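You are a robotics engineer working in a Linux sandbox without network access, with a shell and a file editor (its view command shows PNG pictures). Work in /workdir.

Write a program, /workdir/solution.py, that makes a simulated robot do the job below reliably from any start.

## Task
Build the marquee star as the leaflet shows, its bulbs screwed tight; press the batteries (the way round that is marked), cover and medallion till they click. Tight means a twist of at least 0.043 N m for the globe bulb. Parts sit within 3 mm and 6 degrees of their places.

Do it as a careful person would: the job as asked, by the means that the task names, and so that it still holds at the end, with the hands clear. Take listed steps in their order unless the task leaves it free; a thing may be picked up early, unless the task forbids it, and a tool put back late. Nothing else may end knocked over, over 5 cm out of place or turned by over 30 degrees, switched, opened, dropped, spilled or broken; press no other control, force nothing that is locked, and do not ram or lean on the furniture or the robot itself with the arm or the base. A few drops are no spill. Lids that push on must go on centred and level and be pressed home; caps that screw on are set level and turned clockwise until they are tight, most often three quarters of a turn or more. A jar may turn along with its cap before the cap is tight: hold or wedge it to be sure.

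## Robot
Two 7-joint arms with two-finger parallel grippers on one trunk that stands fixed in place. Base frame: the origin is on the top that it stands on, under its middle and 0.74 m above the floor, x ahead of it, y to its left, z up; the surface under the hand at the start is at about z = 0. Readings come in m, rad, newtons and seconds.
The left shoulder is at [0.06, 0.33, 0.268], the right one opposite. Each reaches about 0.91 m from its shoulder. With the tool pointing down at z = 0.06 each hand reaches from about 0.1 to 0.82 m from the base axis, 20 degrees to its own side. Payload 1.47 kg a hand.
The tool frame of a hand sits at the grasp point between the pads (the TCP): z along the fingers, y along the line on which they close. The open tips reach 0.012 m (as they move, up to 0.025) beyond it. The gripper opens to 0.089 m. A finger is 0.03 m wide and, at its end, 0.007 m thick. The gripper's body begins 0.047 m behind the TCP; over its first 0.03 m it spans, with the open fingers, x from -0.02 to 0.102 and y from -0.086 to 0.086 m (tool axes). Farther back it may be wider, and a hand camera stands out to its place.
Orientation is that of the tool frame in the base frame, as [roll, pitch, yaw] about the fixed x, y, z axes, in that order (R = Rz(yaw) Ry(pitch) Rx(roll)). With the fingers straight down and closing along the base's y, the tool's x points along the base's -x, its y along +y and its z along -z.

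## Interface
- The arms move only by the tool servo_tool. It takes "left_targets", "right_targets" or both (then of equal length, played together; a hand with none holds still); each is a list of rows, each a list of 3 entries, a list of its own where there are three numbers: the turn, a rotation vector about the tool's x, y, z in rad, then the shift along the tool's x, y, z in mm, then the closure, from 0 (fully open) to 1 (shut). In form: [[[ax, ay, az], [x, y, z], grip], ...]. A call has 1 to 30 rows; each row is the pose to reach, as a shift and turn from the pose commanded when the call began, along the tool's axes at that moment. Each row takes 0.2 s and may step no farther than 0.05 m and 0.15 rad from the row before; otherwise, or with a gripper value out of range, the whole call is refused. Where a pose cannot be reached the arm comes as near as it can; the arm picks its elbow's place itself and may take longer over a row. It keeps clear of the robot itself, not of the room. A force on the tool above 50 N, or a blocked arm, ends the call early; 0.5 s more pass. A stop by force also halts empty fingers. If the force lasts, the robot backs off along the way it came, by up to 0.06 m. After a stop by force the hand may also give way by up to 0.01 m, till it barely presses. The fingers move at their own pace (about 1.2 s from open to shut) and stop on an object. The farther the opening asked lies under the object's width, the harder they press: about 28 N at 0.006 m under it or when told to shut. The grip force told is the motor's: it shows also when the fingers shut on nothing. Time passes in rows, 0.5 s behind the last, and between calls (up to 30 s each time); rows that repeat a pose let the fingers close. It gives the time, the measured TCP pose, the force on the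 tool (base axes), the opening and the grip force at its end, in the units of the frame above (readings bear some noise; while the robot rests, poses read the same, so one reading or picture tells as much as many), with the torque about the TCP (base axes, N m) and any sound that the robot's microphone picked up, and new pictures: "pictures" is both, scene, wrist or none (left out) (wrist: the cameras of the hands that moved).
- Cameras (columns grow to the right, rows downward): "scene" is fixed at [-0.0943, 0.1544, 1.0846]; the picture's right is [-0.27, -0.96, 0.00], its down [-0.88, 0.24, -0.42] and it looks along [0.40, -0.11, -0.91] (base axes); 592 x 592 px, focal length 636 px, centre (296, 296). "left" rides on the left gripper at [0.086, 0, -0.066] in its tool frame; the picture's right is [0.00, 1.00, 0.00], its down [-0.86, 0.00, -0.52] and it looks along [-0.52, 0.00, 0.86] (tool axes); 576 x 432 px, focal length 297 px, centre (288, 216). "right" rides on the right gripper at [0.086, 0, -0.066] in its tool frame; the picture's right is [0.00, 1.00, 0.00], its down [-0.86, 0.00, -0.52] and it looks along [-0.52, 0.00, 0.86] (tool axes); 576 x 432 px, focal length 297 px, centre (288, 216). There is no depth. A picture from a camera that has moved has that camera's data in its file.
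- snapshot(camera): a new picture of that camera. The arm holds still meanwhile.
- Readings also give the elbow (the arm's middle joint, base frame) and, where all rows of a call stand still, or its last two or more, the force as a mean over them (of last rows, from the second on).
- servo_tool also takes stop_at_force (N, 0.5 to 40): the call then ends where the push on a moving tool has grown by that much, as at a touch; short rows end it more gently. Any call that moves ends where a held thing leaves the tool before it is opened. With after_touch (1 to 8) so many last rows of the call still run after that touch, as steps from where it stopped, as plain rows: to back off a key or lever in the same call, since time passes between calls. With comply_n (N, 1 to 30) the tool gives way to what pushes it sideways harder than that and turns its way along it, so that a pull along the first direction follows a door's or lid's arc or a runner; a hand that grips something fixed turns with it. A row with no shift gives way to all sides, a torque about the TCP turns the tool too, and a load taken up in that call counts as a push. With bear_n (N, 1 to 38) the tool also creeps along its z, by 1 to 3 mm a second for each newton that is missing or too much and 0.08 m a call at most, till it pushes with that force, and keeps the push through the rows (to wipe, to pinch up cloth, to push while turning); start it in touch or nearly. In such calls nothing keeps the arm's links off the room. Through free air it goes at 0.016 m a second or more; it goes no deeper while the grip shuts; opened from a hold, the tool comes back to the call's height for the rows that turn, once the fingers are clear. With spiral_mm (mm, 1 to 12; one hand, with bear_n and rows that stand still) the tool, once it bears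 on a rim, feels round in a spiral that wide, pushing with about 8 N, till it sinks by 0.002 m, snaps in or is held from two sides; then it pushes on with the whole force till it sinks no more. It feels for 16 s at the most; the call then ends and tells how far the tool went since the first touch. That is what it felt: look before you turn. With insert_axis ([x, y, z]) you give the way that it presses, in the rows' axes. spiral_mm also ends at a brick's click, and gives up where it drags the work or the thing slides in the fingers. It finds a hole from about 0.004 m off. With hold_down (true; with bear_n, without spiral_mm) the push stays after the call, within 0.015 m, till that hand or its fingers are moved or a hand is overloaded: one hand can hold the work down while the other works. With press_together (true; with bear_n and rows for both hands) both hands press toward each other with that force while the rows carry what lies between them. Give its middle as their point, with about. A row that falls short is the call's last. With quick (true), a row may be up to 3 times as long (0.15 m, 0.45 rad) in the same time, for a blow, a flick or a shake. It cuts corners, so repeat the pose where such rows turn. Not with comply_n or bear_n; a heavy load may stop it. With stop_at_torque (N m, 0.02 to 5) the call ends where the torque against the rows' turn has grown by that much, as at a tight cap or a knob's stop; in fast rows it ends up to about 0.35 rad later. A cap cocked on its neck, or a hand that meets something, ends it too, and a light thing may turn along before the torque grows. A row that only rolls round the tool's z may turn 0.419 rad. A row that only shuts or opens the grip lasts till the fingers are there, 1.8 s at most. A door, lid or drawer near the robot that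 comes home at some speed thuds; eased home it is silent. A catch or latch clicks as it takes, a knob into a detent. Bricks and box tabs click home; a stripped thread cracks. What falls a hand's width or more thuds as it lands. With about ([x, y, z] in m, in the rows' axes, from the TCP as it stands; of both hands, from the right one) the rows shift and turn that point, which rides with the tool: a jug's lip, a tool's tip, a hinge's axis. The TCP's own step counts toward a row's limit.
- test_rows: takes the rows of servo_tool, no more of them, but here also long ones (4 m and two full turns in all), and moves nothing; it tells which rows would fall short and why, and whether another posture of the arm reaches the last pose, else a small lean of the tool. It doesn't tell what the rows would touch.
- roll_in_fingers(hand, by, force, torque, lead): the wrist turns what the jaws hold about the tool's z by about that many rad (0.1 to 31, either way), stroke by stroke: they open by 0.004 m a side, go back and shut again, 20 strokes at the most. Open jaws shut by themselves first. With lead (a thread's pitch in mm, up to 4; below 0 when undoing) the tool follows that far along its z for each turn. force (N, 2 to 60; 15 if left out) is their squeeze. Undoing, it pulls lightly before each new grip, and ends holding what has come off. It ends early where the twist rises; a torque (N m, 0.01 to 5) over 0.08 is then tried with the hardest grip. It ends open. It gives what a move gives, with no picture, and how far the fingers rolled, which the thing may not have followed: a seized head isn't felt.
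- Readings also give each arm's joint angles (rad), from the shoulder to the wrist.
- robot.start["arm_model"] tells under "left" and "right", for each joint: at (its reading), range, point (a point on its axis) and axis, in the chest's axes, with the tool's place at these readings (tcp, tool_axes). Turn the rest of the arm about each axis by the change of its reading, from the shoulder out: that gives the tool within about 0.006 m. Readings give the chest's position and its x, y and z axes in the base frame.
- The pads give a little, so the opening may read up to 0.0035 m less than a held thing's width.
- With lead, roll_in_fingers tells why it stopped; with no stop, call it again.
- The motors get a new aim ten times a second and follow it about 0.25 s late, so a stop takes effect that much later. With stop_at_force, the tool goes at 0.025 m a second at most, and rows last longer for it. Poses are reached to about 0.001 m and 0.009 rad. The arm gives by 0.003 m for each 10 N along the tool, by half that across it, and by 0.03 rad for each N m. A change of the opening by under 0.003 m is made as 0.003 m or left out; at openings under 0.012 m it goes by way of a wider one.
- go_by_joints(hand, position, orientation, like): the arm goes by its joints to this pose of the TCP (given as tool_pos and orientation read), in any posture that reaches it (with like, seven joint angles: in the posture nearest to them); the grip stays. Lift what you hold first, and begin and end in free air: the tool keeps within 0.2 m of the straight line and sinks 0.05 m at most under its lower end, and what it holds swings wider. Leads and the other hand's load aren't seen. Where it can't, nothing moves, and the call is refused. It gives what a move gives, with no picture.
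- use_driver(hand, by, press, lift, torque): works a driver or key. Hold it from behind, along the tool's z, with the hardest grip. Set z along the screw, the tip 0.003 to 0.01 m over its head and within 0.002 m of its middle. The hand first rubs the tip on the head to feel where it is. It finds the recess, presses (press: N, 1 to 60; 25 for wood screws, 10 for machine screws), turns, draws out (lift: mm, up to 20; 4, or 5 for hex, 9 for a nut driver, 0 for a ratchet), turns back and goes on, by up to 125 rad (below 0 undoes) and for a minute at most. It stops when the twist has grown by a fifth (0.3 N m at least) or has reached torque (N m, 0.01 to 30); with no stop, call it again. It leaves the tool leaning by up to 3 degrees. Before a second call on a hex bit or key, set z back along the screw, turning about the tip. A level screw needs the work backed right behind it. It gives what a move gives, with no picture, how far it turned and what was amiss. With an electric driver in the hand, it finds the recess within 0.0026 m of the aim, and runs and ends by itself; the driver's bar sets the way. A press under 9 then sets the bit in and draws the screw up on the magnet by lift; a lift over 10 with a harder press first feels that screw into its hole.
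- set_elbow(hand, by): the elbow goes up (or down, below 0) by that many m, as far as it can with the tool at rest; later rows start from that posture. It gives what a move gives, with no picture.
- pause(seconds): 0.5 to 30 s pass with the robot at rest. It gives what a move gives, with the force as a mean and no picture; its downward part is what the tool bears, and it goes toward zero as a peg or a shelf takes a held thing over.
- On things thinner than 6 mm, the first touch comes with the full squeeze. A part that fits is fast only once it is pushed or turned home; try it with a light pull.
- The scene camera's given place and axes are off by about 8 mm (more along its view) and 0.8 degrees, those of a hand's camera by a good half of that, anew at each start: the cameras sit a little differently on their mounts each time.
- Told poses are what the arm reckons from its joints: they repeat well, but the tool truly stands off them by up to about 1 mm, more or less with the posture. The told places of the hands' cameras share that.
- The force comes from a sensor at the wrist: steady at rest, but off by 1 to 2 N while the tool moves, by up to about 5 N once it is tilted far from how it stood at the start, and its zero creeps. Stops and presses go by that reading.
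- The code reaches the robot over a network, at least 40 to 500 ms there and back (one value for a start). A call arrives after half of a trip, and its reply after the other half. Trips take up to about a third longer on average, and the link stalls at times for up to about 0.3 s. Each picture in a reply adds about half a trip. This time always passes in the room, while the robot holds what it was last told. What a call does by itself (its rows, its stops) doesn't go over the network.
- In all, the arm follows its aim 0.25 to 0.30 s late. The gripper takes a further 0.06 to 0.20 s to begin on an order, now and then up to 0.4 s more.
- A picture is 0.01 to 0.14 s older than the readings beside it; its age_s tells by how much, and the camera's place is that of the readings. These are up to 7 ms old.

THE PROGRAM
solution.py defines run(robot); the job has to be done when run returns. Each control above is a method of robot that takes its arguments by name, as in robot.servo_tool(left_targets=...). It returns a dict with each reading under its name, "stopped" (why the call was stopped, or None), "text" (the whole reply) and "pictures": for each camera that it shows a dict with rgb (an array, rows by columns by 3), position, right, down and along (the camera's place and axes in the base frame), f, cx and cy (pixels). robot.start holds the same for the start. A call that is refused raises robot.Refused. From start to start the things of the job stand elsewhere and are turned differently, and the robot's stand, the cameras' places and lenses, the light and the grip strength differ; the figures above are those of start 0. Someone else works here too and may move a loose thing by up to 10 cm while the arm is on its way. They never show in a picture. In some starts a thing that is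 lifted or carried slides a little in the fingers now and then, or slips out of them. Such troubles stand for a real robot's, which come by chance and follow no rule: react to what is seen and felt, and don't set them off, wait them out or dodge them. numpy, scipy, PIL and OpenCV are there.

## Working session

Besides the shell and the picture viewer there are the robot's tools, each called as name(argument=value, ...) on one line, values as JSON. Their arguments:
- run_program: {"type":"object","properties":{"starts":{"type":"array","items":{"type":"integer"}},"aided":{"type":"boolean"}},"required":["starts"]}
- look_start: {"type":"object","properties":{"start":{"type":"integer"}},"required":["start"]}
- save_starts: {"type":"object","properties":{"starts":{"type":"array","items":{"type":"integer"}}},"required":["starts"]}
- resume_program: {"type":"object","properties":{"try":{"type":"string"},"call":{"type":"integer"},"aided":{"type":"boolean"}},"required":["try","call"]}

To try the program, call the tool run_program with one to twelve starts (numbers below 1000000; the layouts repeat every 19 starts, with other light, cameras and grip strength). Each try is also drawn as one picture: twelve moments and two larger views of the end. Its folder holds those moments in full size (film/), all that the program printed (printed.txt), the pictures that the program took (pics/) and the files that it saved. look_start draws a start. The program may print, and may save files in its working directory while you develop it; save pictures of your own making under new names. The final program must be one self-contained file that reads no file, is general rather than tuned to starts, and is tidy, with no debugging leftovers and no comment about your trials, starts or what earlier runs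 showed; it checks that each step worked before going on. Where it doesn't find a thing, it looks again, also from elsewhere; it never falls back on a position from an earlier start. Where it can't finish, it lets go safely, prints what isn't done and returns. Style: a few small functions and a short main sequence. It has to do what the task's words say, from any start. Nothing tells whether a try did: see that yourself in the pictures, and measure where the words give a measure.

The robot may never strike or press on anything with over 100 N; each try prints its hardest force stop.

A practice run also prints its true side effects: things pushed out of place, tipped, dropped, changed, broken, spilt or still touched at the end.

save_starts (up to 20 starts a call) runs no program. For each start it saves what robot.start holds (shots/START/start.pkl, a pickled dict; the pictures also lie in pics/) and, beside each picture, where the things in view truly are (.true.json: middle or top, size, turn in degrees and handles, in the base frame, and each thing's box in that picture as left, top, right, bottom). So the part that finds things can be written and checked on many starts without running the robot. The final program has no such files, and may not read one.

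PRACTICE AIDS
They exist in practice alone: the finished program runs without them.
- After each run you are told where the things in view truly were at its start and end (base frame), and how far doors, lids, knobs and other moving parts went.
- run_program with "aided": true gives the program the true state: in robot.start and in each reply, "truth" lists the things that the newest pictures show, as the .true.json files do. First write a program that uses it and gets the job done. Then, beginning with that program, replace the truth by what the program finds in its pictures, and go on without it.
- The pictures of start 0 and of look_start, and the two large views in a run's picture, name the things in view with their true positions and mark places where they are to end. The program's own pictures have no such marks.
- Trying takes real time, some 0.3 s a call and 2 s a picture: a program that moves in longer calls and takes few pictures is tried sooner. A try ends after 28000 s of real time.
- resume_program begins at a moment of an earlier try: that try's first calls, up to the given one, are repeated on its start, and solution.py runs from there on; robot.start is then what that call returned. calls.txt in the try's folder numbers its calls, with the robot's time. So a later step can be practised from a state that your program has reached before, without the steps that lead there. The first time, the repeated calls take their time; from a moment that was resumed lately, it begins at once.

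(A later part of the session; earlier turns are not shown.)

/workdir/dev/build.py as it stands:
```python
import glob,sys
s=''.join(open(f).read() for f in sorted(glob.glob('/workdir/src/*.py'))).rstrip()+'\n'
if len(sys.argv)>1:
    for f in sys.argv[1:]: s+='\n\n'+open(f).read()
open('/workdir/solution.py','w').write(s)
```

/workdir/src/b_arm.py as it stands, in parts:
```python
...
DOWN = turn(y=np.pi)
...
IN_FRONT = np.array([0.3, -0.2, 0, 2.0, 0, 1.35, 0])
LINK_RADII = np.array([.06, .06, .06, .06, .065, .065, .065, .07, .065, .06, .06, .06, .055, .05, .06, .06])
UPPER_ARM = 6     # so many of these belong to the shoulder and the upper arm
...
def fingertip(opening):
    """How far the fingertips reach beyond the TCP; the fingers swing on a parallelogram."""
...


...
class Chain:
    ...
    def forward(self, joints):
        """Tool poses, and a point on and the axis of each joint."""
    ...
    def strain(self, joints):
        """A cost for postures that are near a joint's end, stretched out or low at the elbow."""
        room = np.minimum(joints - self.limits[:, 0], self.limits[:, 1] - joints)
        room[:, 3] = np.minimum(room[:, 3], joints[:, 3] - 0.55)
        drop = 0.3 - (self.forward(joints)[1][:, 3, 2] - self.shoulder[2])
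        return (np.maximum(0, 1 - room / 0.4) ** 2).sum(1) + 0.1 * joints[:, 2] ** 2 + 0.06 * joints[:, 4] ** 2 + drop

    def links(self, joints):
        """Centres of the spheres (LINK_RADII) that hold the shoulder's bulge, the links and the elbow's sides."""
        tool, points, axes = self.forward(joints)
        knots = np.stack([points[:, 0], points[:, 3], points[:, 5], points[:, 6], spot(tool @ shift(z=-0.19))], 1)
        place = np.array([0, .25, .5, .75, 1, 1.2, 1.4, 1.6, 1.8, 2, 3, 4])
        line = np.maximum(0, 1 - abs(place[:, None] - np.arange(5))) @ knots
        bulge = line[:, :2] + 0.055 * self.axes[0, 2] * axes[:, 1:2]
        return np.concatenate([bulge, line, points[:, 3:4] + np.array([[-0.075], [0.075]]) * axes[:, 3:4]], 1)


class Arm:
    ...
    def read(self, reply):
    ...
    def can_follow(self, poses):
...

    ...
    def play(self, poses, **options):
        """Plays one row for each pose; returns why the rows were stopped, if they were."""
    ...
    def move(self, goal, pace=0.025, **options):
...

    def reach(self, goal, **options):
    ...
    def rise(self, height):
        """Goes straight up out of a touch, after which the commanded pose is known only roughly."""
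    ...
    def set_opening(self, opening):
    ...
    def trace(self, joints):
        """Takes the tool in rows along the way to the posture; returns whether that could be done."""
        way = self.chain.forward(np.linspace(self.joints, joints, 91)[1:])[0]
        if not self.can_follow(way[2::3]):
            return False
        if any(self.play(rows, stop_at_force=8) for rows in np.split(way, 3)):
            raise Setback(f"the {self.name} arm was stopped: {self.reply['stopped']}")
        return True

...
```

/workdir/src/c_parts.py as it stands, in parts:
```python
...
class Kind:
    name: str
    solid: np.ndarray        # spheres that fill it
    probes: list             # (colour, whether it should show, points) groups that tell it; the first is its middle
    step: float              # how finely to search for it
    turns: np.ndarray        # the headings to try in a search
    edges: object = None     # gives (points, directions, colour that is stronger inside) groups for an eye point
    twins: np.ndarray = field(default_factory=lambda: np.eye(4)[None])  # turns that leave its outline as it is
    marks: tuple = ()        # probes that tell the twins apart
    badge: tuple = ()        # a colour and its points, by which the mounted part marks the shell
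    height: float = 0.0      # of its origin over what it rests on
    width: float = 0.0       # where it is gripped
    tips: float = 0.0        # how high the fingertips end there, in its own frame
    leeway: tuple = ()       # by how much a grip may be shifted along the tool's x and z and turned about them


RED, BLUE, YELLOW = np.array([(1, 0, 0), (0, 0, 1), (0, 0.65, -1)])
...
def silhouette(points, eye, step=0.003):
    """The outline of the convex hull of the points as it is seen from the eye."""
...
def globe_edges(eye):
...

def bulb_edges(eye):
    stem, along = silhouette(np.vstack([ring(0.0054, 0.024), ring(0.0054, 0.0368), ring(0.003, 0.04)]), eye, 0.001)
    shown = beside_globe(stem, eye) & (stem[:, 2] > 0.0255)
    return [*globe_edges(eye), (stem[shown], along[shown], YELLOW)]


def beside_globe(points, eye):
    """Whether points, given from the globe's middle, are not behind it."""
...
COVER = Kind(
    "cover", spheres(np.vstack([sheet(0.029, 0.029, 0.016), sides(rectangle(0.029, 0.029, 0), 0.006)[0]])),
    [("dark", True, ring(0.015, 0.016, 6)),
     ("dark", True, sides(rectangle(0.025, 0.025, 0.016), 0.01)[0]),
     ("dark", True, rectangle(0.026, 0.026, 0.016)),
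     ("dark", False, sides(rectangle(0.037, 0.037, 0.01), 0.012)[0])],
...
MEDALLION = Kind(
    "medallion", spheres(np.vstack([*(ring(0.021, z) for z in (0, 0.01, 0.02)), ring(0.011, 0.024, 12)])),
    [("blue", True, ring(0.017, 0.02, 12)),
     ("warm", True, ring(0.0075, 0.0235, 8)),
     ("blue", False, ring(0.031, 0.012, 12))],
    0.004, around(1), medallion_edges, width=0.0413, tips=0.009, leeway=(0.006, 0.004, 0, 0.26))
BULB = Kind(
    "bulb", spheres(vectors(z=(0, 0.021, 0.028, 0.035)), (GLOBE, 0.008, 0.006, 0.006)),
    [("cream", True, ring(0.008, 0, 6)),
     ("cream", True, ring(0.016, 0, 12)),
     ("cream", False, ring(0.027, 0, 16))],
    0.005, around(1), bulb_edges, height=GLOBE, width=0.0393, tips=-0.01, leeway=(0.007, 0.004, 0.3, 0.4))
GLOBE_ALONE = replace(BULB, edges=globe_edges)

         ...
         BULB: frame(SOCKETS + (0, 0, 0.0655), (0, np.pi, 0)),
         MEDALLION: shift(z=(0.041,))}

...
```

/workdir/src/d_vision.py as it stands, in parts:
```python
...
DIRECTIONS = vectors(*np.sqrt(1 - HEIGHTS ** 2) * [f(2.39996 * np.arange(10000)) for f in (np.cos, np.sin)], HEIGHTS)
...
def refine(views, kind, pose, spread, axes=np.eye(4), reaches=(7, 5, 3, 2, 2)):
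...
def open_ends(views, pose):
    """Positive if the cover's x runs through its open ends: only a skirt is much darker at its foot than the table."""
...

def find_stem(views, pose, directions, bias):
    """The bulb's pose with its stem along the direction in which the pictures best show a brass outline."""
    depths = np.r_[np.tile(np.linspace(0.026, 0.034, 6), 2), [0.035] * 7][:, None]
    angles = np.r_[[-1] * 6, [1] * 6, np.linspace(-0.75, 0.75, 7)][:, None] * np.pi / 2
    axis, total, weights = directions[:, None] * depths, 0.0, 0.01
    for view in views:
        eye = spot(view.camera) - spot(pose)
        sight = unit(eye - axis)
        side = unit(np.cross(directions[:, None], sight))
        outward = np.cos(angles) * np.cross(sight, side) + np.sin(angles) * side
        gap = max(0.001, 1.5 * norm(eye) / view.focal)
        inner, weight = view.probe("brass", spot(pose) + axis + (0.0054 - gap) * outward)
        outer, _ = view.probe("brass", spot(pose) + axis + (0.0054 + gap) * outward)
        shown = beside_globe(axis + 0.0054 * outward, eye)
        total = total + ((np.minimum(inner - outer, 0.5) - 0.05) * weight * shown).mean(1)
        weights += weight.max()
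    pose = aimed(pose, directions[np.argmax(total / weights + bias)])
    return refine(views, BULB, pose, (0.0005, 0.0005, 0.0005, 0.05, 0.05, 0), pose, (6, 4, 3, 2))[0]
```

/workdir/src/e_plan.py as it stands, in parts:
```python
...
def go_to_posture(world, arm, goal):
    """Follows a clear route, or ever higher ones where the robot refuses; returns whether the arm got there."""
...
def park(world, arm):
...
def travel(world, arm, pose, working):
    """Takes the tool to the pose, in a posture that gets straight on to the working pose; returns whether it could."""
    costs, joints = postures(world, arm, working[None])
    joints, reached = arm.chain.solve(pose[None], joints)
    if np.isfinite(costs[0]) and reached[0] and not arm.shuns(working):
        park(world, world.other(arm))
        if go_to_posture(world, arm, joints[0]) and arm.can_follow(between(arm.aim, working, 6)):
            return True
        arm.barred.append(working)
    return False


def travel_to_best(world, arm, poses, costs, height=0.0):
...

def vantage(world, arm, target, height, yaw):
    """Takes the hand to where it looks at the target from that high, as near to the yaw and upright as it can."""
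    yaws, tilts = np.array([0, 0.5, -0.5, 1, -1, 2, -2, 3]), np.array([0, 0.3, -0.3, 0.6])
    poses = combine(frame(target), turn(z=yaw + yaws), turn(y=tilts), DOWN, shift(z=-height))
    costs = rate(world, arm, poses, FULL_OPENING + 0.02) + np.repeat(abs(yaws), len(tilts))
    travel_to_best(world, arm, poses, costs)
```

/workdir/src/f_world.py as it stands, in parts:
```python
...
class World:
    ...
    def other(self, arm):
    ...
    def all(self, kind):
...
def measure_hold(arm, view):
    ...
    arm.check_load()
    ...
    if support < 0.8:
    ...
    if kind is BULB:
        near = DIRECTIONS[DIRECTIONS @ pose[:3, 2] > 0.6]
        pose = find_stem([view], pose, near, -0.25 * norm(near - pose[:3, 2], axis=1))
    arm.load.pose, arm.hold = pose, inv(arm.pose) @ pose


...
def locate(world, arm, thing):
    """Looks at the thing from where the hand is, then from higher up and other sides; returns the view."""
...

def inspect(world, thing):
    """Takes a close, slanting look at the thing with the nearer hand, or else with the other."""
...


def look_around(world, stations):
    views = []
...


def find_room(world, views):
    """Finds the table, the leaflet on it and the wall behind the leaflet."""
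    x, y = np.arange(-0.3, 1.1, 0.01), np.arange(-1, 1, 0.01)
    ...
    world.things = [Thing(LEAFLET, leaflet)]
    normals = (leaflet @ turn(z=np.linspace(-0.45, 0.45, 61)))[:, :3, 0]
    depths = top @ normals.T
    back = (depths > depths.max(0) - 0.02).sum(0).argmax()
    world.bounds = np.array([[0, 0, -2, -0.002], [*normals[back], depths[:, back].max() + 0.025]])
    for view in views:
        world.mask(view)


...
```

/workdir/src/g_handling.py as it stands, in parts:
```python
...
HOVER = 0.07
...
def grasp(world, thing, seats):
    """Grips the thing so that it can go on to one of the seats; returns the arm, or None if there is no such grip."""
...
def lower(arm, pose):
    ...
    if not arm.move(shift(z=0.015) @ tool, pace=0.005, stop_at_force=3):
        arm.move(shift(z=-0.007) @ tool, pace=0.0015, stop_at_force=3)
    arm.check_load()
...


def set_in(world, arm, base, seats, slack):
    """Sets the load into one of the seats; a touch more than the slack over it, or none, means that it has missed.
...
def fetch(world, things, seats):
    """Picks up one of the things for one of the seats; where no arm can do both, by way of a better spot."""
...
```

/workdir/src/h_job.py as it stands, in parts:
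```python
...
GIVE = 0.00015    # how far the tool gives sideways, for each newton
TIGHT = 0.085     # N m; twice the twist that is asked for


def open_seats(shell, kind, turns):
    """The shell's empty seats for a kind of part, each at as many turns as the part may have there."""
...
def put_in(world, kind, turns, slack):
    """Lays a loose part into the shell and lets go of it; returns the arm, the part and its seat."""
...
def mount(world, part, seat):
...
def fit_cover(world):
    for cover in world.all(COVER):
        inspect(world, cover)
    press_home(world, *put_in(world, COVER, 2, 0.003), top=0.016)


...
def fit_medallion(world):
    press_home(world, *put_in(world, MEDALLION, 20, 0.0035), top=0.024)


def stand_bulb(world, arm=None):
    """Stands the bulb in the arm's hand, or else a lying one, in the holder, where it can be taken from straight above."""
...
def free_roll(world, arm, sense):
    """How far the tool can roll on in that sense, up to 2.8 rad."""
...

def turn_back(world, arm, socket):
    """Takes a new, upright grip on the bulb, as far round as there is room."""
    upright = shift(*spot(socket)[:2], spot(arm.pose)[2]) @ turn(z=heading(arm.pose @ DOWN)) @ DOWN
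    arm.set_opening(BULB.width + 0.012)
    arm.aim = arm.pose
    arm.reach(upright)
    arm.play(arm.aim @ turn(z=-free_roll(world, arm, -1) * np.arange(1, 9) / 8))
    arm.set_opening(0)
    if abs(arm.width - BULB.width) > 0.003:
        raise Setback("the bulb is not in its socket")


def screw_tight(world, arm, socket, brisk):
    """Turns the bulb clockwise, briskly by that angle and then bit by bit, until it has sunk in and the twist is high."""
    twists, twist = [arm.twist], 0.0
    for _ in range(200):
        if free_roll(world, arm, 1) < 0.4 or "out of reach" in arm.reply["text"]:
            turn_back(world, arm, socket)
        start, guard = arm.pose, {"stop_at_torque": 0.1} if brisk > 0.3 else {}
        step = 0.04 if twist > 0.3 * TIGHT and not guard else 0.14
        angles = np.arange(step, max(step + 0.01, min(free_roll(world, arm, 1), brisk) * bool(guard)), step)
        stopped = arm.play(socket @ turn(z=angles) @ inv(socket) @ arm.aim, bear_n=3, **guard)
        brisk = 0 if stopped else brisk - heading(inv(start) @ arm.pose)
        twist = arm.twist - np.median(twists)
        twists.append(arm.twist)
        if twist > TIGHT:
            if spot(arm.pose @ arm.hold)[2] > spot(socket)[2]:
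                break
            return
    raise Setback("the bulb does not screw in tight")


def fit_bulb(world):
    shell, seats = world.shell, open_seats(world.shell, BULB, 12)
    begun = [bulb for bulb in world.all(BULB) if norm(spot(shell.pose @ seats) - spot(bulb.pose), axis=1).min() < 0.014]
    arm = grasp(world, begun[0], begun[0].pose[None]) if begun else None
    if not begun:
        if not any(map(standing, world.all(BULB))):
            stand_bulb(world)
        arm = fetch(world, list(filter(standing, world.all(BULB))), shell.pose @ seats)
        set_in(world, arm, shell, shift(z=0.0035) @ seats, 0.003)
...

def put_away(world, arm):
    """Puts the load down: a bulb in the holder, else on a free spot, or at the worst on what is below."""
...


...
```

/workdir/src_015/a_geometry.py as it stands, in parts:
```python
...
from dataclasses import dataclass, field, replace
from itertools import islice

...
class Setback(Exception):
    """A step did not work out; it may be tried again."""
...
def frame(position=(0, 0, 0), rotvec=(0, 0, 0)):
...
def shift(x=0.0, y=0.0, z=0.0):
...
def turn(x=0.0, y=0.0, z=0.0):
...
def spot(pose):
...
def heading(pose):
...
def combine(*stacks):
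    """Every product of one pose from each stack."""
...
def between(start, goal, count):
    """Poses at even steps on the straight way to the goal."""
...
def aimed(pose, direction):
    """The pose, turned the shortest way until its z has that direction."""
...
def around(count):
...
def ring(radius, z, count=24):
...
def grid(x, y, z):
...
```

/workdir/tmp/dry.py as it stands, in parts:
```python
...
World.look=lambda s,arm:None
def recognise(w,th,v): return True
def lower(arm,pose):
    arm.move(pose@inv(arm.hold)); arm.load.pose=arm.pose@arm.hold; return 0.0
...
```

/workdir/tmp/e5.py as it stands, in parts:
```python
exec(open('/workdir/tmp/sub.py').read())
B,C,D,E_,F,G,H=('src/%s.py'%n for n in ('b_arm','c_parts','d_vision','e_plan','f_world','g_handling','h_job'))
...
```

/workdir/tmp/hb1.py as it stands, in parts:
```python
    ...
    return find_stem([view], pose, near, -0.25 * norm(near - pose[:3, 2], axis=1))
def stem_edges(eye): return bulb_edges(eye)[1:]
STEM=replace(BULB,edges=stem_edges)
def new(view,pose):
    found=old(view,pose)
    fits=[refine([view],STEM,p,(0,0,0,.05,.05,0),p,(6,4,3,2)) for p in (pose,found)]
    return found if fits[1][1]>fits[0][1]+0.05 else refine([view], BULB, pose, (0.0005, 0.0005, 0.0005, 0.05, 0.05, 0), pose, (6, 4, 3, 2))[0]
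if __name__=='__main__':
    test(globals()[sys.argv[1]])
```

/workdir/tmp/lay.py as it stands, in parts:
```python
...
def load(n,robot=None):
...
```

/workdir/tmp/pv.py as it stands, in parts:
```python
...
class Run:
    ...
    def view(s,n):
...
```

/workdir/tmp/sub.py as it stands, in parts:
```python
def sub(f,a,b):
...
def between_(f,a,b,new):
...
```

View /workdir/tmp/m.png

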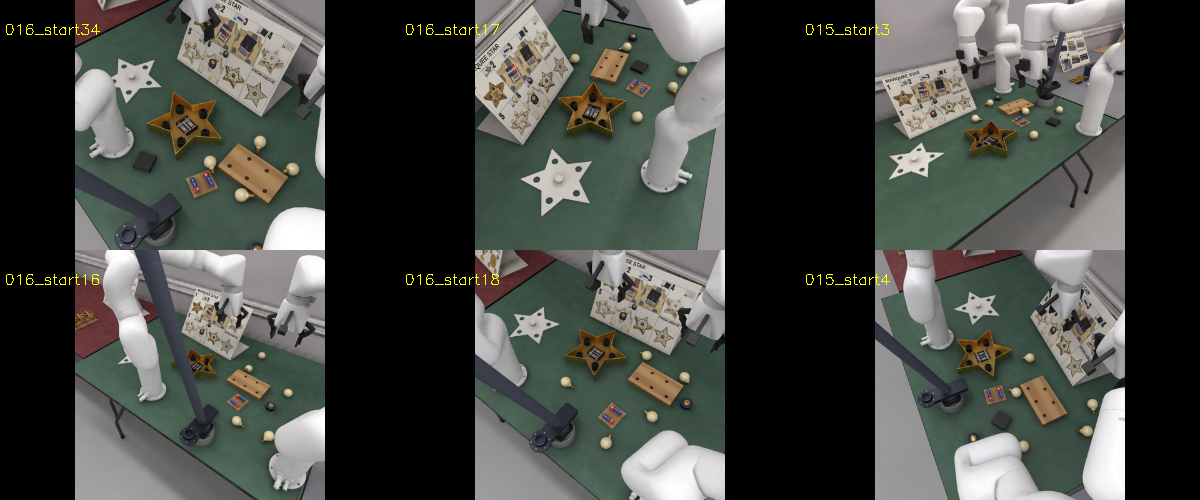

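```bash
cd /workdir && cp -r src src_bak16 && python - <<'E'
exec(open('tmp/sub.py').read())
# arm model
sub('src/b_arm.py',"LINK_RADII = np.array([.06, .06, .06, .06, .065, .065, .065, .07, .065, .06, .06, .06, .055, .05, .06, .06])",
"LINK_RADII = np.array([.06, .06, .06, .06, .065, .065, .065, .07, .065, .06, .06, .06, .052, .055, .05, .06, .06])")
sub('src/b_arm.py',"""        knots = np.stack([points[:, 0], points[:, 3], points[:, 5], points[:, 6], spot(tool @ shift(z=-0.19))], 1)
        place = np.array([0, .25, .5, .75, 1, 1.2, 1.4, 1.6, 1.8, 2, 3, 4])
""","""        knots = np.stack([points[:, 0], points[:, 3], points[:, 5], spot(tool @ shift(z=-0.25)), points[:, 6]], 1)
        place = np.array([0, .25, .5, .75, 1, 1.2, 1.4, 1.6, 1.8, 2, 3, 4, 3.6])
""")
sub('src/b_arm.py','''        """A cost for postures that are near a joint's end, stretched out or low at the elbow."""
        room = np.minimum(joints - self.limits[:, 0], self.limits[:, 1] - joints)
        room[:, 3] = np.minimum(room[:, 3], joints[:, 3] - 0.55)
''','''        """A cost for postures that are near a joint's end, straight at the elbow or the wrist, or low at the elbow."""
        room = np.minimum(joints - self.limits[:, 0], self.limits[:, 1] - joints)
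        room[:, 3] = np.minimum(room[:, 3], joints[:, 3] - 0.55)
        room[:, 5] = np.minimum(room[:, 5], np.maximum(0.12, 0.12 + 0.6 * joints[:, 5]))
''')
sub('src/b_arm.py',"""        way = self.chain.forward(np.linspace(self.joints, joints, 91)[1:])[0]
        if not self.can_follow(way[2::3]):
            return False
        if any(self.play(rows, stop_at_force=8) for rows in np.split(way, 3)):""","""        way = self.chain.forward(np.linspace(self.joints, joints, 181)[1:])[0]
        if not self.can_follow(way[5::6]):
            return False
        if any(self.play(rows, stop_at_force=8) for rows in np.split(way, 6)):""")
# wall
sub('src/f_world.py','''    normals = (leaflet @ turn(z=np.linspace(-0.45, 0.45, 61)))[:, :3, 0]
    depths = top @ normals.T
    back = (depths > depths.max(0) - 0.02).sum(0).argmax()
    world.bounds = np.array([[0, 0, -2, -0.002], [*normals[back], depths[:, back].max() + 0.025]])
''','''    axes = (leaflet @ turn(z=np.linspace(-0.45, 0.45, 91)))[:, :3, :2]
    back = axes[np.ptp(top @ axes, axis=1).prod(1).argmin(), :, 0]
    edge = (top @ back).max()
    world.bounds = np.array([[0, 0, -2, -0.002], [*back, edge + 0.025], [*back[:2], -0.12, edge - 0.031]])
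''')
sub('src/f_world.py','"""Finds the table, the leaflet on it and the wall behind the leaflet."""','"""Finds the table, the leaflet on it and the wall behind the leaflet; a leaning bound keeps clear of the wall\'s rail."""')
# barred goal after a stop
sub('src/e_plan.py',"""        park(world, world.other(arm))
        if go_to_posture(world, arm, joints[0]) and arm.can_follow(between(arm.aim, working, 6)):
            return True
        arm.barred.append(working)
    return False
""","""        park(world, world.other(arm))
        arm.barred.append(working)
        if go_to_posture(world, arm, joints[0]) and arm.can_follow(between(arm.aim, working, 6)):
            arm.barred.pop()
            return True
    return False
""")
# inspect slanting
sub('src/e_plan.py',"""def vantage(world, arm, target, height, yaw):
    \"\"\"Takes the hand to where it looks at the target from that high, as near to the yaw and upright as it can.\"\"\"
    yaws, tilts = np.array([0, 0.5, -0.5, 1, -1, 2, -2, 3]), np.array([0, 0.3, -0.3, 0.6])
    poses = combine(frame(target), turn(z=yaw + yaws), turn(y=tilts), DOWN, shift(z=-height))
""","""def vantage(world, arm, target, height, yaw, tilts=(0, 0.3, -0.3, 0.6)):
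    \"\"\"Takes the hand to where it looks at the target from that high, as near to the yaw and upright as it can.\"\"\"
    yaws = np.array([0, 0.5, -0.5, 1, -1, 2, -2, 3])
    poses = combine(frame(target), turn(z=yaw + yaws), turn(y=tilts), DOWN, shift(z=-height))
""")
# medallion
sub('src/c_parts.py',"MEDALLION: shift(z=(0.041,))}","MEDALLION: shift(z=(0.033,))}")
sub('src/c_parts.py',"""    leeway: tuple = ()       # by how much a grip may be shifted along the tool's x and z and turned about them
""","""    leeway: tuple = ()       # by how much a grip may be shifted along the tool's x and z and turned about them
    push: float = 3.0        # N; the force at which it counts as set down
""")
sub('src/c_parts.py',"tips=0.009, leeway=(0.006, 0.004, 0, 0.26))","tips=0.009, leeway=(0.006, 0.004, 0, 0.26), push=8)")
sub('src/g_handling.py',"arm.move(shift(z=-0.007) @ tool, pace=0.0015, stop_at_force=3)","arm.move(shift(z=-0.007) @ tool, pace=0.0015, stop_at_force=arm.load.kind.push)")
sub('src/h_job.py',"put_in(world, MEDALLION, 20, 0.0035)","put_in(world, MEDALLION, 20, 0.003)")
# bulbs
between_('src/h_job.py','def turn_back','def put_away','''def turn_back(world, arm, socket):
    """Takes a new, upright grip on the bulb, at its middle and as far round as there is room."""
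    arm.set_opening(BULB.width + 0.012)
    arm.aim = arm.pose
    arm.reach(socket @ turn(z=heading(inv(socket) @ arm.pose)) @ shift(z=-BULB.tips - fingertip(BULB.width)))
    arm.play(arm.aim @ turn(z=-free_roll(world, arm, -1) * np.arange(1, 9) / 8))
    arm.set_opening(0)
    if abs(arm.width - BULB.width) > 0.003:
        raise Setback("the bulb is not in its socket")


def screw_tight(world, arm, socket, brisk):
    """Turns the bulb clockwise, briskly by that angle and then bit by bit, until the twist is high; returns how far.

    A twist does not count while the fingers have crept down to where they may meet the shell's rim.
    """
    twists, twist, turned = [arm.twist], 0.0, 0.0
    for _ in range(200):
        low = spot(arm.pose)[2] < spot(socket)[2] + 0.006
        if twist > TIGHT and not low:
            return turned
        if low or free_roll(world, arm, 1) < 0.4 or "out of reach" in arm.reply["text"]:
            turn_back(world, arm, socket)
        start, guard = arm.pose, {"stop_at_torque": 0.1} if brisk > turned + 0.3 else {}
        step = 0.04 if twist > 0.3 * TIGHT and not guard else 0.14
        angles = np.arange(step, max(step + 0.01, min(free_roll(world, arm, 1), brisk - turned) * bool(guard)), step)
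        if arm.play(socket @ turn(z=angles) @ inv(socket) @ arm.aim, bear_n=3, **guard):
            brisk = 0
        turned += heading(inv(start) @ arm.pose)
        twist = arm.twist - np.median(twists)
        twists.append(arm.twist)
    raise Setback("the bulb does not get tight")


def fit_bulb(world):
    shell, seats = world.shell, open_seats(world.shell, BULB, 12)
    begun = [bulb for bulb in world.all(BULB) if norm(spot(shell.pose @ seats) - spot(bulb.pose), axis=1).min() < 0.014]
    arm = grasp(world, begun[0], begun[0].pose[None]) if begun else None
    if not begun:
        if not any(map(standing, world.all(BULB))):
            stand_bulb(world)
        arm = fetch(world, list(filter(standing, world.all(BULB))), shell.pose @ seats)
        set_in(world, arm, shell, shift(z=0.0035) @ seats, 0.003)
    elif arm is None:
        raise Setback("no hand can take the bulb in the socket")
    bulb, arm.load = arm.load, None
    seat = seats[norm(spot(shell.pose @ seats) - spot(bulb.pose), axis=1).argmin()]
    world.things.remove(bulb)
    turned = screw_tight(world, arm, frame(spot(shell.pose @ seat)) @ DOWN, 0 if begun else 17)
    if min(spot(bulb.pose)[2], 0.069) - LEAD * turned > spot(seat)[2]:
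        raise Setback("the bulb is stuck before it has sunk in")
    mount(world, bulb, shift(z=-0.0035) @ seat)
    arm.set_opening(BULB.width + 0.012)
    arm.rise(HOVER)


''')
sub('src/h_job.py',"TIGHT = 0.085     # N m; twice the twist that is asked for\n","TIGHT = 0.085     # N m; twice the twist that is asked for\nLEAD = 0.00033    # how far a bulb sinks, for each radian\n")
# held stem
sub('src/c_parts.py','''def bulb_edges(eye):
    stem, along = silhouette(np.vstack([ring(0.0054, 0.024), ring(0.0054, 0.0368), ring(0.003, 0.04)]), eye, 0.001)
    shown = beside_globe(stem, eye) & (stem[:, 2] > 0.0255)
    return [*globe_edges(eye), (stem[shown], along[shown], YELLOW)]
''','''def stem_edges(eye):
    stem, along = silhouette(np.vstack([ring(0.0054, 0.024), ring(0.0054, 0.0368), ring(0.003, 0.04)]), eye, 0.001)
    shown = beside_globe(stem, eye) & (stem[:, 2] > 0.0255)
    return [(stem[shown], along[shown], YELLOW)]


def bulb_edges(eye):
    return globe_edges(eye) + stem_edges(eye)
''')
sub('src/c_parts.py',"GLOBE_ALONE = replace(BULB, edges=globe_edges)","GLOBE_ALONE, STEM_ALONE = replace(BULB, edges=globe_edges), replace(BULB, edges=stem_edges)")
sub('src/d_vision.py','''    pose = aimed(pose, directions[np.argmax(total / weights + bias)])
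    return refine(views, BULB, pose, (0.0005, 0.0005, 0.0005, 0.05, 0.05, 0), pose, (6, 4, 3, 2))[0]
''','''    return trim_stem(views, aimed(pose, directions[np.argmax(total / weights + bias)]))


def held_stem(view, pose):
    """The pose of a bulb in the fingers: as expected, unless its stem shows better in another direction."""
    near = DIRECTIONS[DIRECTIONS @ pose[:3, 2] > 0.6]
    found = find_stem([view], pose, near, -0.25 * norm(near - pose[:3, 2], axis=1))
    before, now = (refine([view], STEM_ALONE, guess, (0, 0, 0, 0.05, 0.05, 0), guess, (6, 4, 3, 2))[1] for guess in (pose, found))
    return found if now > before + 0.05 else trim_stem([view], pose)
''')
sub('src/d_vision.py','def find_stem(views','''def trim_stem(views, pose):
    return refine(views, BULB, pose, (0.0005, 0.0005, 0.0005, 0.05, 0.05, 0), pose, (6, 4, 3, 2))[0]


def find_stem(views''')
sub('src/f_world.py','''        near = DIRECTIONS[DIRECTIONS @ pose[:3, 2] > 0.6]
        pose = find_stem([view], pose, near, -0.25 * norm(near - pose[:3, 2], axis=1))
''','''        pose = held_stem(view, pose)
''')
E
grep -n "inspect" -A3 runs/016_start*/dev.txt | grep "see cover" | sed -e 's/  */ /g' | cut -c1-130
```

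```text
runs/016_start16/dev.txt-42-129 198 see cover True sup 0.70 [110. 35.1 0. 0. 0. 78.7] moved 2.9 err 0/0/-89
runs/016_start16/dev.txt-44-133 203 see cover True sup 0.68 [109. 33.9 0. 0. 0. 78.6] moved 1.6 err 1/0/-89
runs/016_start16/dev.txt-126-321 523 see cover True sup 0.80 [179.3 120.4 0. 0. 0. 179.8] moved 47.3 err 1/0/-0
runs/016_start16/dev.txt-128-325 527 see cover True sup 0.63 [179.8 121. 0. 0. 0. 179.3] moved 0.8 err 2/0/-1
runs/016_start17/dev.txt-46-136 219 see cover True sup 0.70 [ 262.8 -144.8 0. 0. 0. 166.4] moved 0.9 err 1/0/0
runs/016_start17/dev.txt-48-140 227 see cover True sup 0.59 [ 263.1 -144.6 0. 0. 0. 166.4] moved 0.3 err 1/0/0
runs/016_start18/dev.txt-40-132 192 see cover True sup 0.84 [ 197.2 -338.8 0. 0. 0. 68.8] moved 4.6 err 2/0/89
runs/016_start18/dev.txt-42-140 204 see cover True sup 0.75 [ 199. -336.6 0. 0. 0. 68.9] moved 2.8 err 1/0/89
runs/016_start18/dev.txt-119-305 434 see cover True sup 0.88 [ 599.6 -242.1 0. 0. 0. 44.6] moved 1.0 err 2/0/-0
runs/016_start18/dev.txt-121-309 440 see cover True sup 0.93 [ 598.8 -242.5 0. 0. 0. 44.6] moved 0.8 err 2/0/-0
runs/016_start19/dev.txt-53-158 256 see cover True sup 0.61 [ 248.6 -185.4 0. 0. 0. 21.7] moved 0.9 err 1/0/-0
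runs/016_start19/dev.txt-55-162 260 see cover False sup 0.54 [ 248.6 -185.4 0. 0. 0. 21.7] moved 0.0 err 1/0/-0
runs/016_start20/dev.txt-53-189 336 see cover True sup 0.88 [ 206.9 -472.7 0. 0. 0. 48.5] moved 1.1 err 1/-0/0
runs/016_start20/dev.txt-55-196 346 see cover True sup 0.97 [ 206.1 -472.8 0. 0. 0. 48.6] moved 0.9 err 1/0/1
runs/016_start21/dev.txt-40-132 208 see cover True sup 0.88 [202.9 -94.6 0. 0. 0. 146.4] moved 1.2 err 1/0/-1
runs/016_start21/dev.txt-42-140 221 see cover True sup 0.93 [203.3 -94.7 0. 0. 0. 146.5] moved 0.4 err 1/0/-1
runs/016_start23/dev.txt-46-141 247 see cover True sup 0.97 [ 145. -163.3 0. 0. 0. 122.7] moved 1.8 err 2/0/-0
runs/016_start23/dev.txt-48-146 252 see cover True sup 0.91 [ 144.6 -162.9 0. 0. 0. 122.7] moved 0.5 err 1/0/-0
runs/016_start30/dev.txt-44-133 218 see cover True sup 0.97 [ 52.7 -123.2 0. 0. 0. 60.2] moved 2.1 err 1/0/0
runs/016_start30/dev.txt-46-137 222 see cover True sup 0.99 [ 52.7 -122.6 0. 0. 0. 60.1] moved 0.6 err 1/0/0
runs/016_start31/dev.txt-44-148 237 see cover True sup 0.75 [ 456.2 -294.2 0. 0. 0. 99.1] moved 47.0 err 1/-0/0
runs/016_start31/dev.txt-46-152 241 see cover True sup 0.91 [ 456.4 -294.4 0. 0. 0. 99.5] moved 0.3 err 1/0/0
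runs/016_start32/dev.txt-46-133 245 see cover True sup 0.79 [511.2 -96.4 0. 0. 0. 62.2] moved 1.3 err 1/0/0
runs/016_start32/dev.txt-48-137 253 see cover True sup 0.83 [511.3 -96.3 0. 0. 0. 62.2] moved 0.2 err 1/0/0
runs/016_start33/dev.txt-40-135 235 see cover True sup 0.45 [ 58.7 109.7 0. 0. 0. 174. ] moved 1.7 err 2/0/1
runs/016_start33/dev.txt-42-144 251 see cover True sup 0.66 [ 60.3 110.3 0. 0. 0. 173.2] moved 1.7 err 1/0/0
runs/016_start34/dev.txt-40-127 197 see cover True sup 0.86 [ 91.9 200. 0. 0. 0. 29.9] moved 1.6 err 1/0/-0
runs/016_start34/dev.txt-42-135 212 see cover True sup 0.71 [ 91.5 199.2 0. 0. 0. 30.2] moved 1.0 err 1/0/0
```

```bash
cd /workdir && export OMP_NUM_THREADS=1 OPENBLAS_NUM_THREADS=1 && python - <<'E'
exec(open('tmp/sub.py').read())
between_('src/f_world.py','def inspect','def look_around','''def inspect(world, thing, yaw=0.0):
    """Takes a close look at the thing, a slanting one if a hand can get there; returns the view."""
    arms = sorted(world.arms, key=lambda arm: abs(norm(spot(thing.pose) - arm.chain.shoulder) - 0.5))
    for tilts, arm in product(((0, -0.3), (0.3, 0.6)), arms):
        with suppress(Setback):
            vantage(world, arm, spot(thing.pose), 0.08, heading(thing.pose) + yaw, tilts)
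            return locate(world, arm, thing)
    raise Setback(f"can't get a look at the {thing.kind.name}")


''')
sub('src/a_geometry.py','from itertools import islice','from itertools import islice, product')
sub('src/h_job.py','''    for cover in world.all(COVER):
        inspect(world, cover)
''','''    for cover, yaw in product(world.all(COVER), around(4)):
        if open_ends([inspect(world, cover, yaw)], cover.pose) > 0.015:
            break
''')
sub('tmp/dry.py',"def recognise(w,th,v): return True","def recognise(w,th,v): return True\nopen_ends=lambda *a:1")
E
cat > tmp/w3.py <<'E'
exec(open('/workdir/dev/lib.py').read())
D=pickle.load(open('tmp/w1.pkl','rb'))
x, y = np.arange(-0.3, 1.1, 0.01), np.arange(-1, 1, 0.01); cells = grid(x, y, 0)
for k,(g,leaflet,b,ch) in D.items():
    green=g>0.6
    labels = ndimage.label(ndimage.binary_opening(green, iterations=2))[0].ravel()
    top = cells[labels == np.bincount(labels)[1:].argmax() + 1]
    axes = (leaflet @ turn(z=np.linspace(-0.45, 0.45, 91)))[:, :3, :2]
    back = axes[np.ptp(top @ axes, axis=1).prod(1).argmin(), :, 0]
    print(k[4:],'%.1f %.3f |'%(np.degrees(np.arctan2(back[1],back[0])),(top@back).max()),end=' ')
E
python tmp/w3.py; (python tmp/mklay.py runs/015_start{0,1,3,4,5,6,7,11} > tmp/mk1.txt 2>&1 &) ; python tmp/mklay.py runs/015_start{12,13,14,15} runs/016_start{16,17,18,21} runs/014_start{8,9,10} 2>&1 | cut -c1-120; cat tmp/mk1.txt | cut -c1-120
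```

```text
start10 -0.0 0.770 | start2 0.1 0.720 | start8 -0.0 0.760 | start9 0.2 0.772 | start0 0.1 0.760 | start1 0.2 0.762 | start11 0.1 0.720 | start12 -0.2 0.768 | start13 -0.1 0.721 | start14 -0.1 0.760 | start15 0.3 0.719 | start3 -89.5 0.463 | start4 0.1 0.711 | start5 -0.0 0.730 | start6 -0.1 0.771 | start7 0.3 0.770 | start16 0.2 0.770 | start17 -0.1 0.771 | start18 0.4 0.768 | start19 0.1 0.760 | start20 -0.0 0.770 | start21 -0.2 0.722 | start23 -0.0 0.720 | start30 0.2 0.720 | start31 -0.1 0.781 | start32 0.0 0.720 | start33 0.3 0.778 | start34 0.1 0.730 | start12 wall 793 leaf 4/-0/0 cal 1.00 1/-0/0 cal 1.00 1/-0/1 True 14
start13 wall 746 leaf 4/-0/-0 cal 1.00 0/0/0 cal 1.00 1/-0/-1 True 14
start14 wall 785 leaf 4/0/1 cal 1.00 0/-0/2 cal 1.00 0/-0/2 True 14
start15 wall 744 leaf 8/0/-2 cal 1.00 1/0/0 cal 1.00 0/0/1 True 14
start16 wall 795 leaf 9/0/-1 cal 1.00 0/0/2 cal 0.88 2/0/4 True 14
start17 wall 796 leaf 3/0/0 cal 0.92 0/-0/1 cal 1.00 1/0/0 True 14
start18 wall 793 leaf 4/0/1 cal 1.00 0/0/5 cal 0.99 0/0/6 True 14
start21 wall 747 leaf 5/0/0 cal 1.00 1/0/-0 cal 1.00 1/-0/-0 True 14
_start8 wall 785 leaf 6/0/-2 cal 0.94 1/-0/1 cal 0.99 0/-0/1 True 14
_start9 wall 797 leaf 1/0/0 cal 1.00 1/-0/-1 cal 1.00 0/-0/-1 True 14
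start10 wall 795 leaf 3/0/0 cal 1.00 0/0/-0 cal 1.00 1/-0/-0 True 14
_start0 wall 785 leaf 5/-0/1 cal 0.99 0/-0/2 cal 0.99 0/-0/2 True 14
_start1 wall 787 leaf 3/-0/0 cal 1.00 0/0/2 cal 1.00 0/0/3 True 14
_start3 wall 488 leaf 2/0/-1 cal 1.00 0/0/2 cal 1.00 0/-0/1 True 14
_start4 wall 736 leaf 2/0/0 cal 1.00 0/0/1 cal 0.93 1/0/-1 True 14
_start5 wall 755 leaf 4/0/2 cal 1.00 1/0/0 cal 1.00 0/0/-0 True 14
_start6 wall 796 leaf 4/0/1 cal 1.00 0/0/-0 cal 1.00 0/0/-0 True 14
_start7 wall 795 leaf 4/-0/1 cal 1.00 0/-0/-0 cal 1.00 0/-0/8 True 14
start11 wall 745 leaf 2/-0/1 cal 1.00 0/0/2 cal 1.00 0/-0/3 True 14
```

```bash
cd /workdir && export OMP_NUM_THREADS=1 OPENBLAS_NUM_THREADS=1 && (python tmp/dry.py 3 11 14 16 > tmp/d1.txt 2>&1 &) ; timeout 560 python tmp/dry.py 15 4 5 13 2>&1 | cut -c1-420; cat tmp/d1.txt | cut -c1-420
```

```text
15 OK 124s 571 BAl29 >29 | BAr0 >0 | COl14 >14 | DT FAl0 >0 | BUl29 >42 BUl0 .6 | BUl37 >43 BUl0 .6 | BUl37 >30 BUl0 .6 | SHIFT BUr14 >33 BUl29 >48 BUl0 .6 | SHIFT BUr37* >21 DT BUl46 DT >34 BUl0 .8 | MEl14 >14 | 
4 OK 49s 543 BAr0 >0 | BAr0 >0 | DT COl14 >14 | FAl0 >0 | BUr29 >42 BUl0 .6 | BUr14 >51 DT BUl0 .6 | BUl39* >37 BUr0 .6 | BUr37 >33 DT BUl0 .7 | BUr63 >14 BUl0 .6 | MEl29 DT >29 DT | 
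5 OK 35s 518 BAr0 >0 | BAr0 >0 | DT DT COl0 >0 | FAl0 >0 | BUl37 >33 BUl0 .6 | BUr37 >31 BUr0 .6 | BUl37 >34 BUl0 .6 | BUl46 >25 BUl0 .6 | BUr54 >29 BUr0 .6 | MEr29 >29 | 
13 OK 67s 537 BAr0 >0 | BAr0 >0 | COr0 >0 | DT FAl14 >14 | BUr37 >35 BUr0 .7 | BUr63 >28 BUr0 .7 | BUr37 >32 BUr0 .7 | BUl55* >46 BUr0 .7 | DT DT NT DT DT NT DT DT NT BUl29 >40 BUl0 .7 | MEr0 >0 | 
3 OK 50s 531 BAl0 >0 | BAl0 >0 | DT COr14 >14 | FAr29 >29 | BUr37 >34 DT BUl0 .6 | BUl37 >34 BUl0 .6 | BUr29 >35 BUl0 .6 | BUl63 >43 BUl0 .6 | SHIFT BUr29 >22 BUr46 >31 BUl0 .6 | MEl14 >14 | 
11 OK 97s 555 BAl31* >31 | BAr0 >0 | DT COl0 DT >0 | FAl0 >0 | BUr46 >22 BUr0 .7 | BUl29 >40 BUl0 .7 | BUr46 >25 BUr0 .7 | DT DT NT DT DT NT DT BUl37 DT DT >34 BUl0 .7 | DT DT NT DT SHIFT BUl14 >15 BUr46 >31 BUr0 .7 | MEl0 >0 | 
```

```bash
cd /workdir && export OMP_NUM_THREADS=1 OPENBLAS_NUM_THREADS=1 && sleep 60; cat tmp/d1.txt | cut -c1-300 | tail -2; python dev/build.py dev/hooks.py && python -m py_compile solution.py; (nohup python tmp/dry.py 0 1 2 6 7 8 9 10 12 17 18 15:1 15:2 11:1 11:2 13:1 13:2 4:1 4:2 3:1 3:2 > tmp/d2.txt 2>&1 &)
```

```text
11 OK 97s 555 BAl31* >31 | BAr0 >0 | DT COl0 DT >0 | FAl0 >0 | BUr46 >22 BUr0 .7 | BUl29 >40 BUl0 .7 | BUr46 >25 BUr0 .7 | DT DT NT DT DT NT DT BUl37 DT DT >34 BUl0 .7 | DT DT NT DT SHIFT BUl14 >15 BUr46 >31 BUr0 .7 | MEl0 >0 | 
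14 OK 157s 583 BAr0 >0 | BAl0 >0 | COr0 >0 | FAl0 >0 | BUl37 >32 BUr0 .7 | BUl37 >34 BUr0 .7 | BUr29 >40 BUr0 .7 | DT DT NT DT DT NT DT DT NT DT DT NT SHIFT BUr37* >13 BUr46 >34 BUr0 .7 | DT DT NT DT DT NT DT DT NT DT DT NT SHIFT BUl37 >38 DT DT NT DT DT BUr46 DT >40 BUr0 .7 | DT MEl0 >0 | 
```

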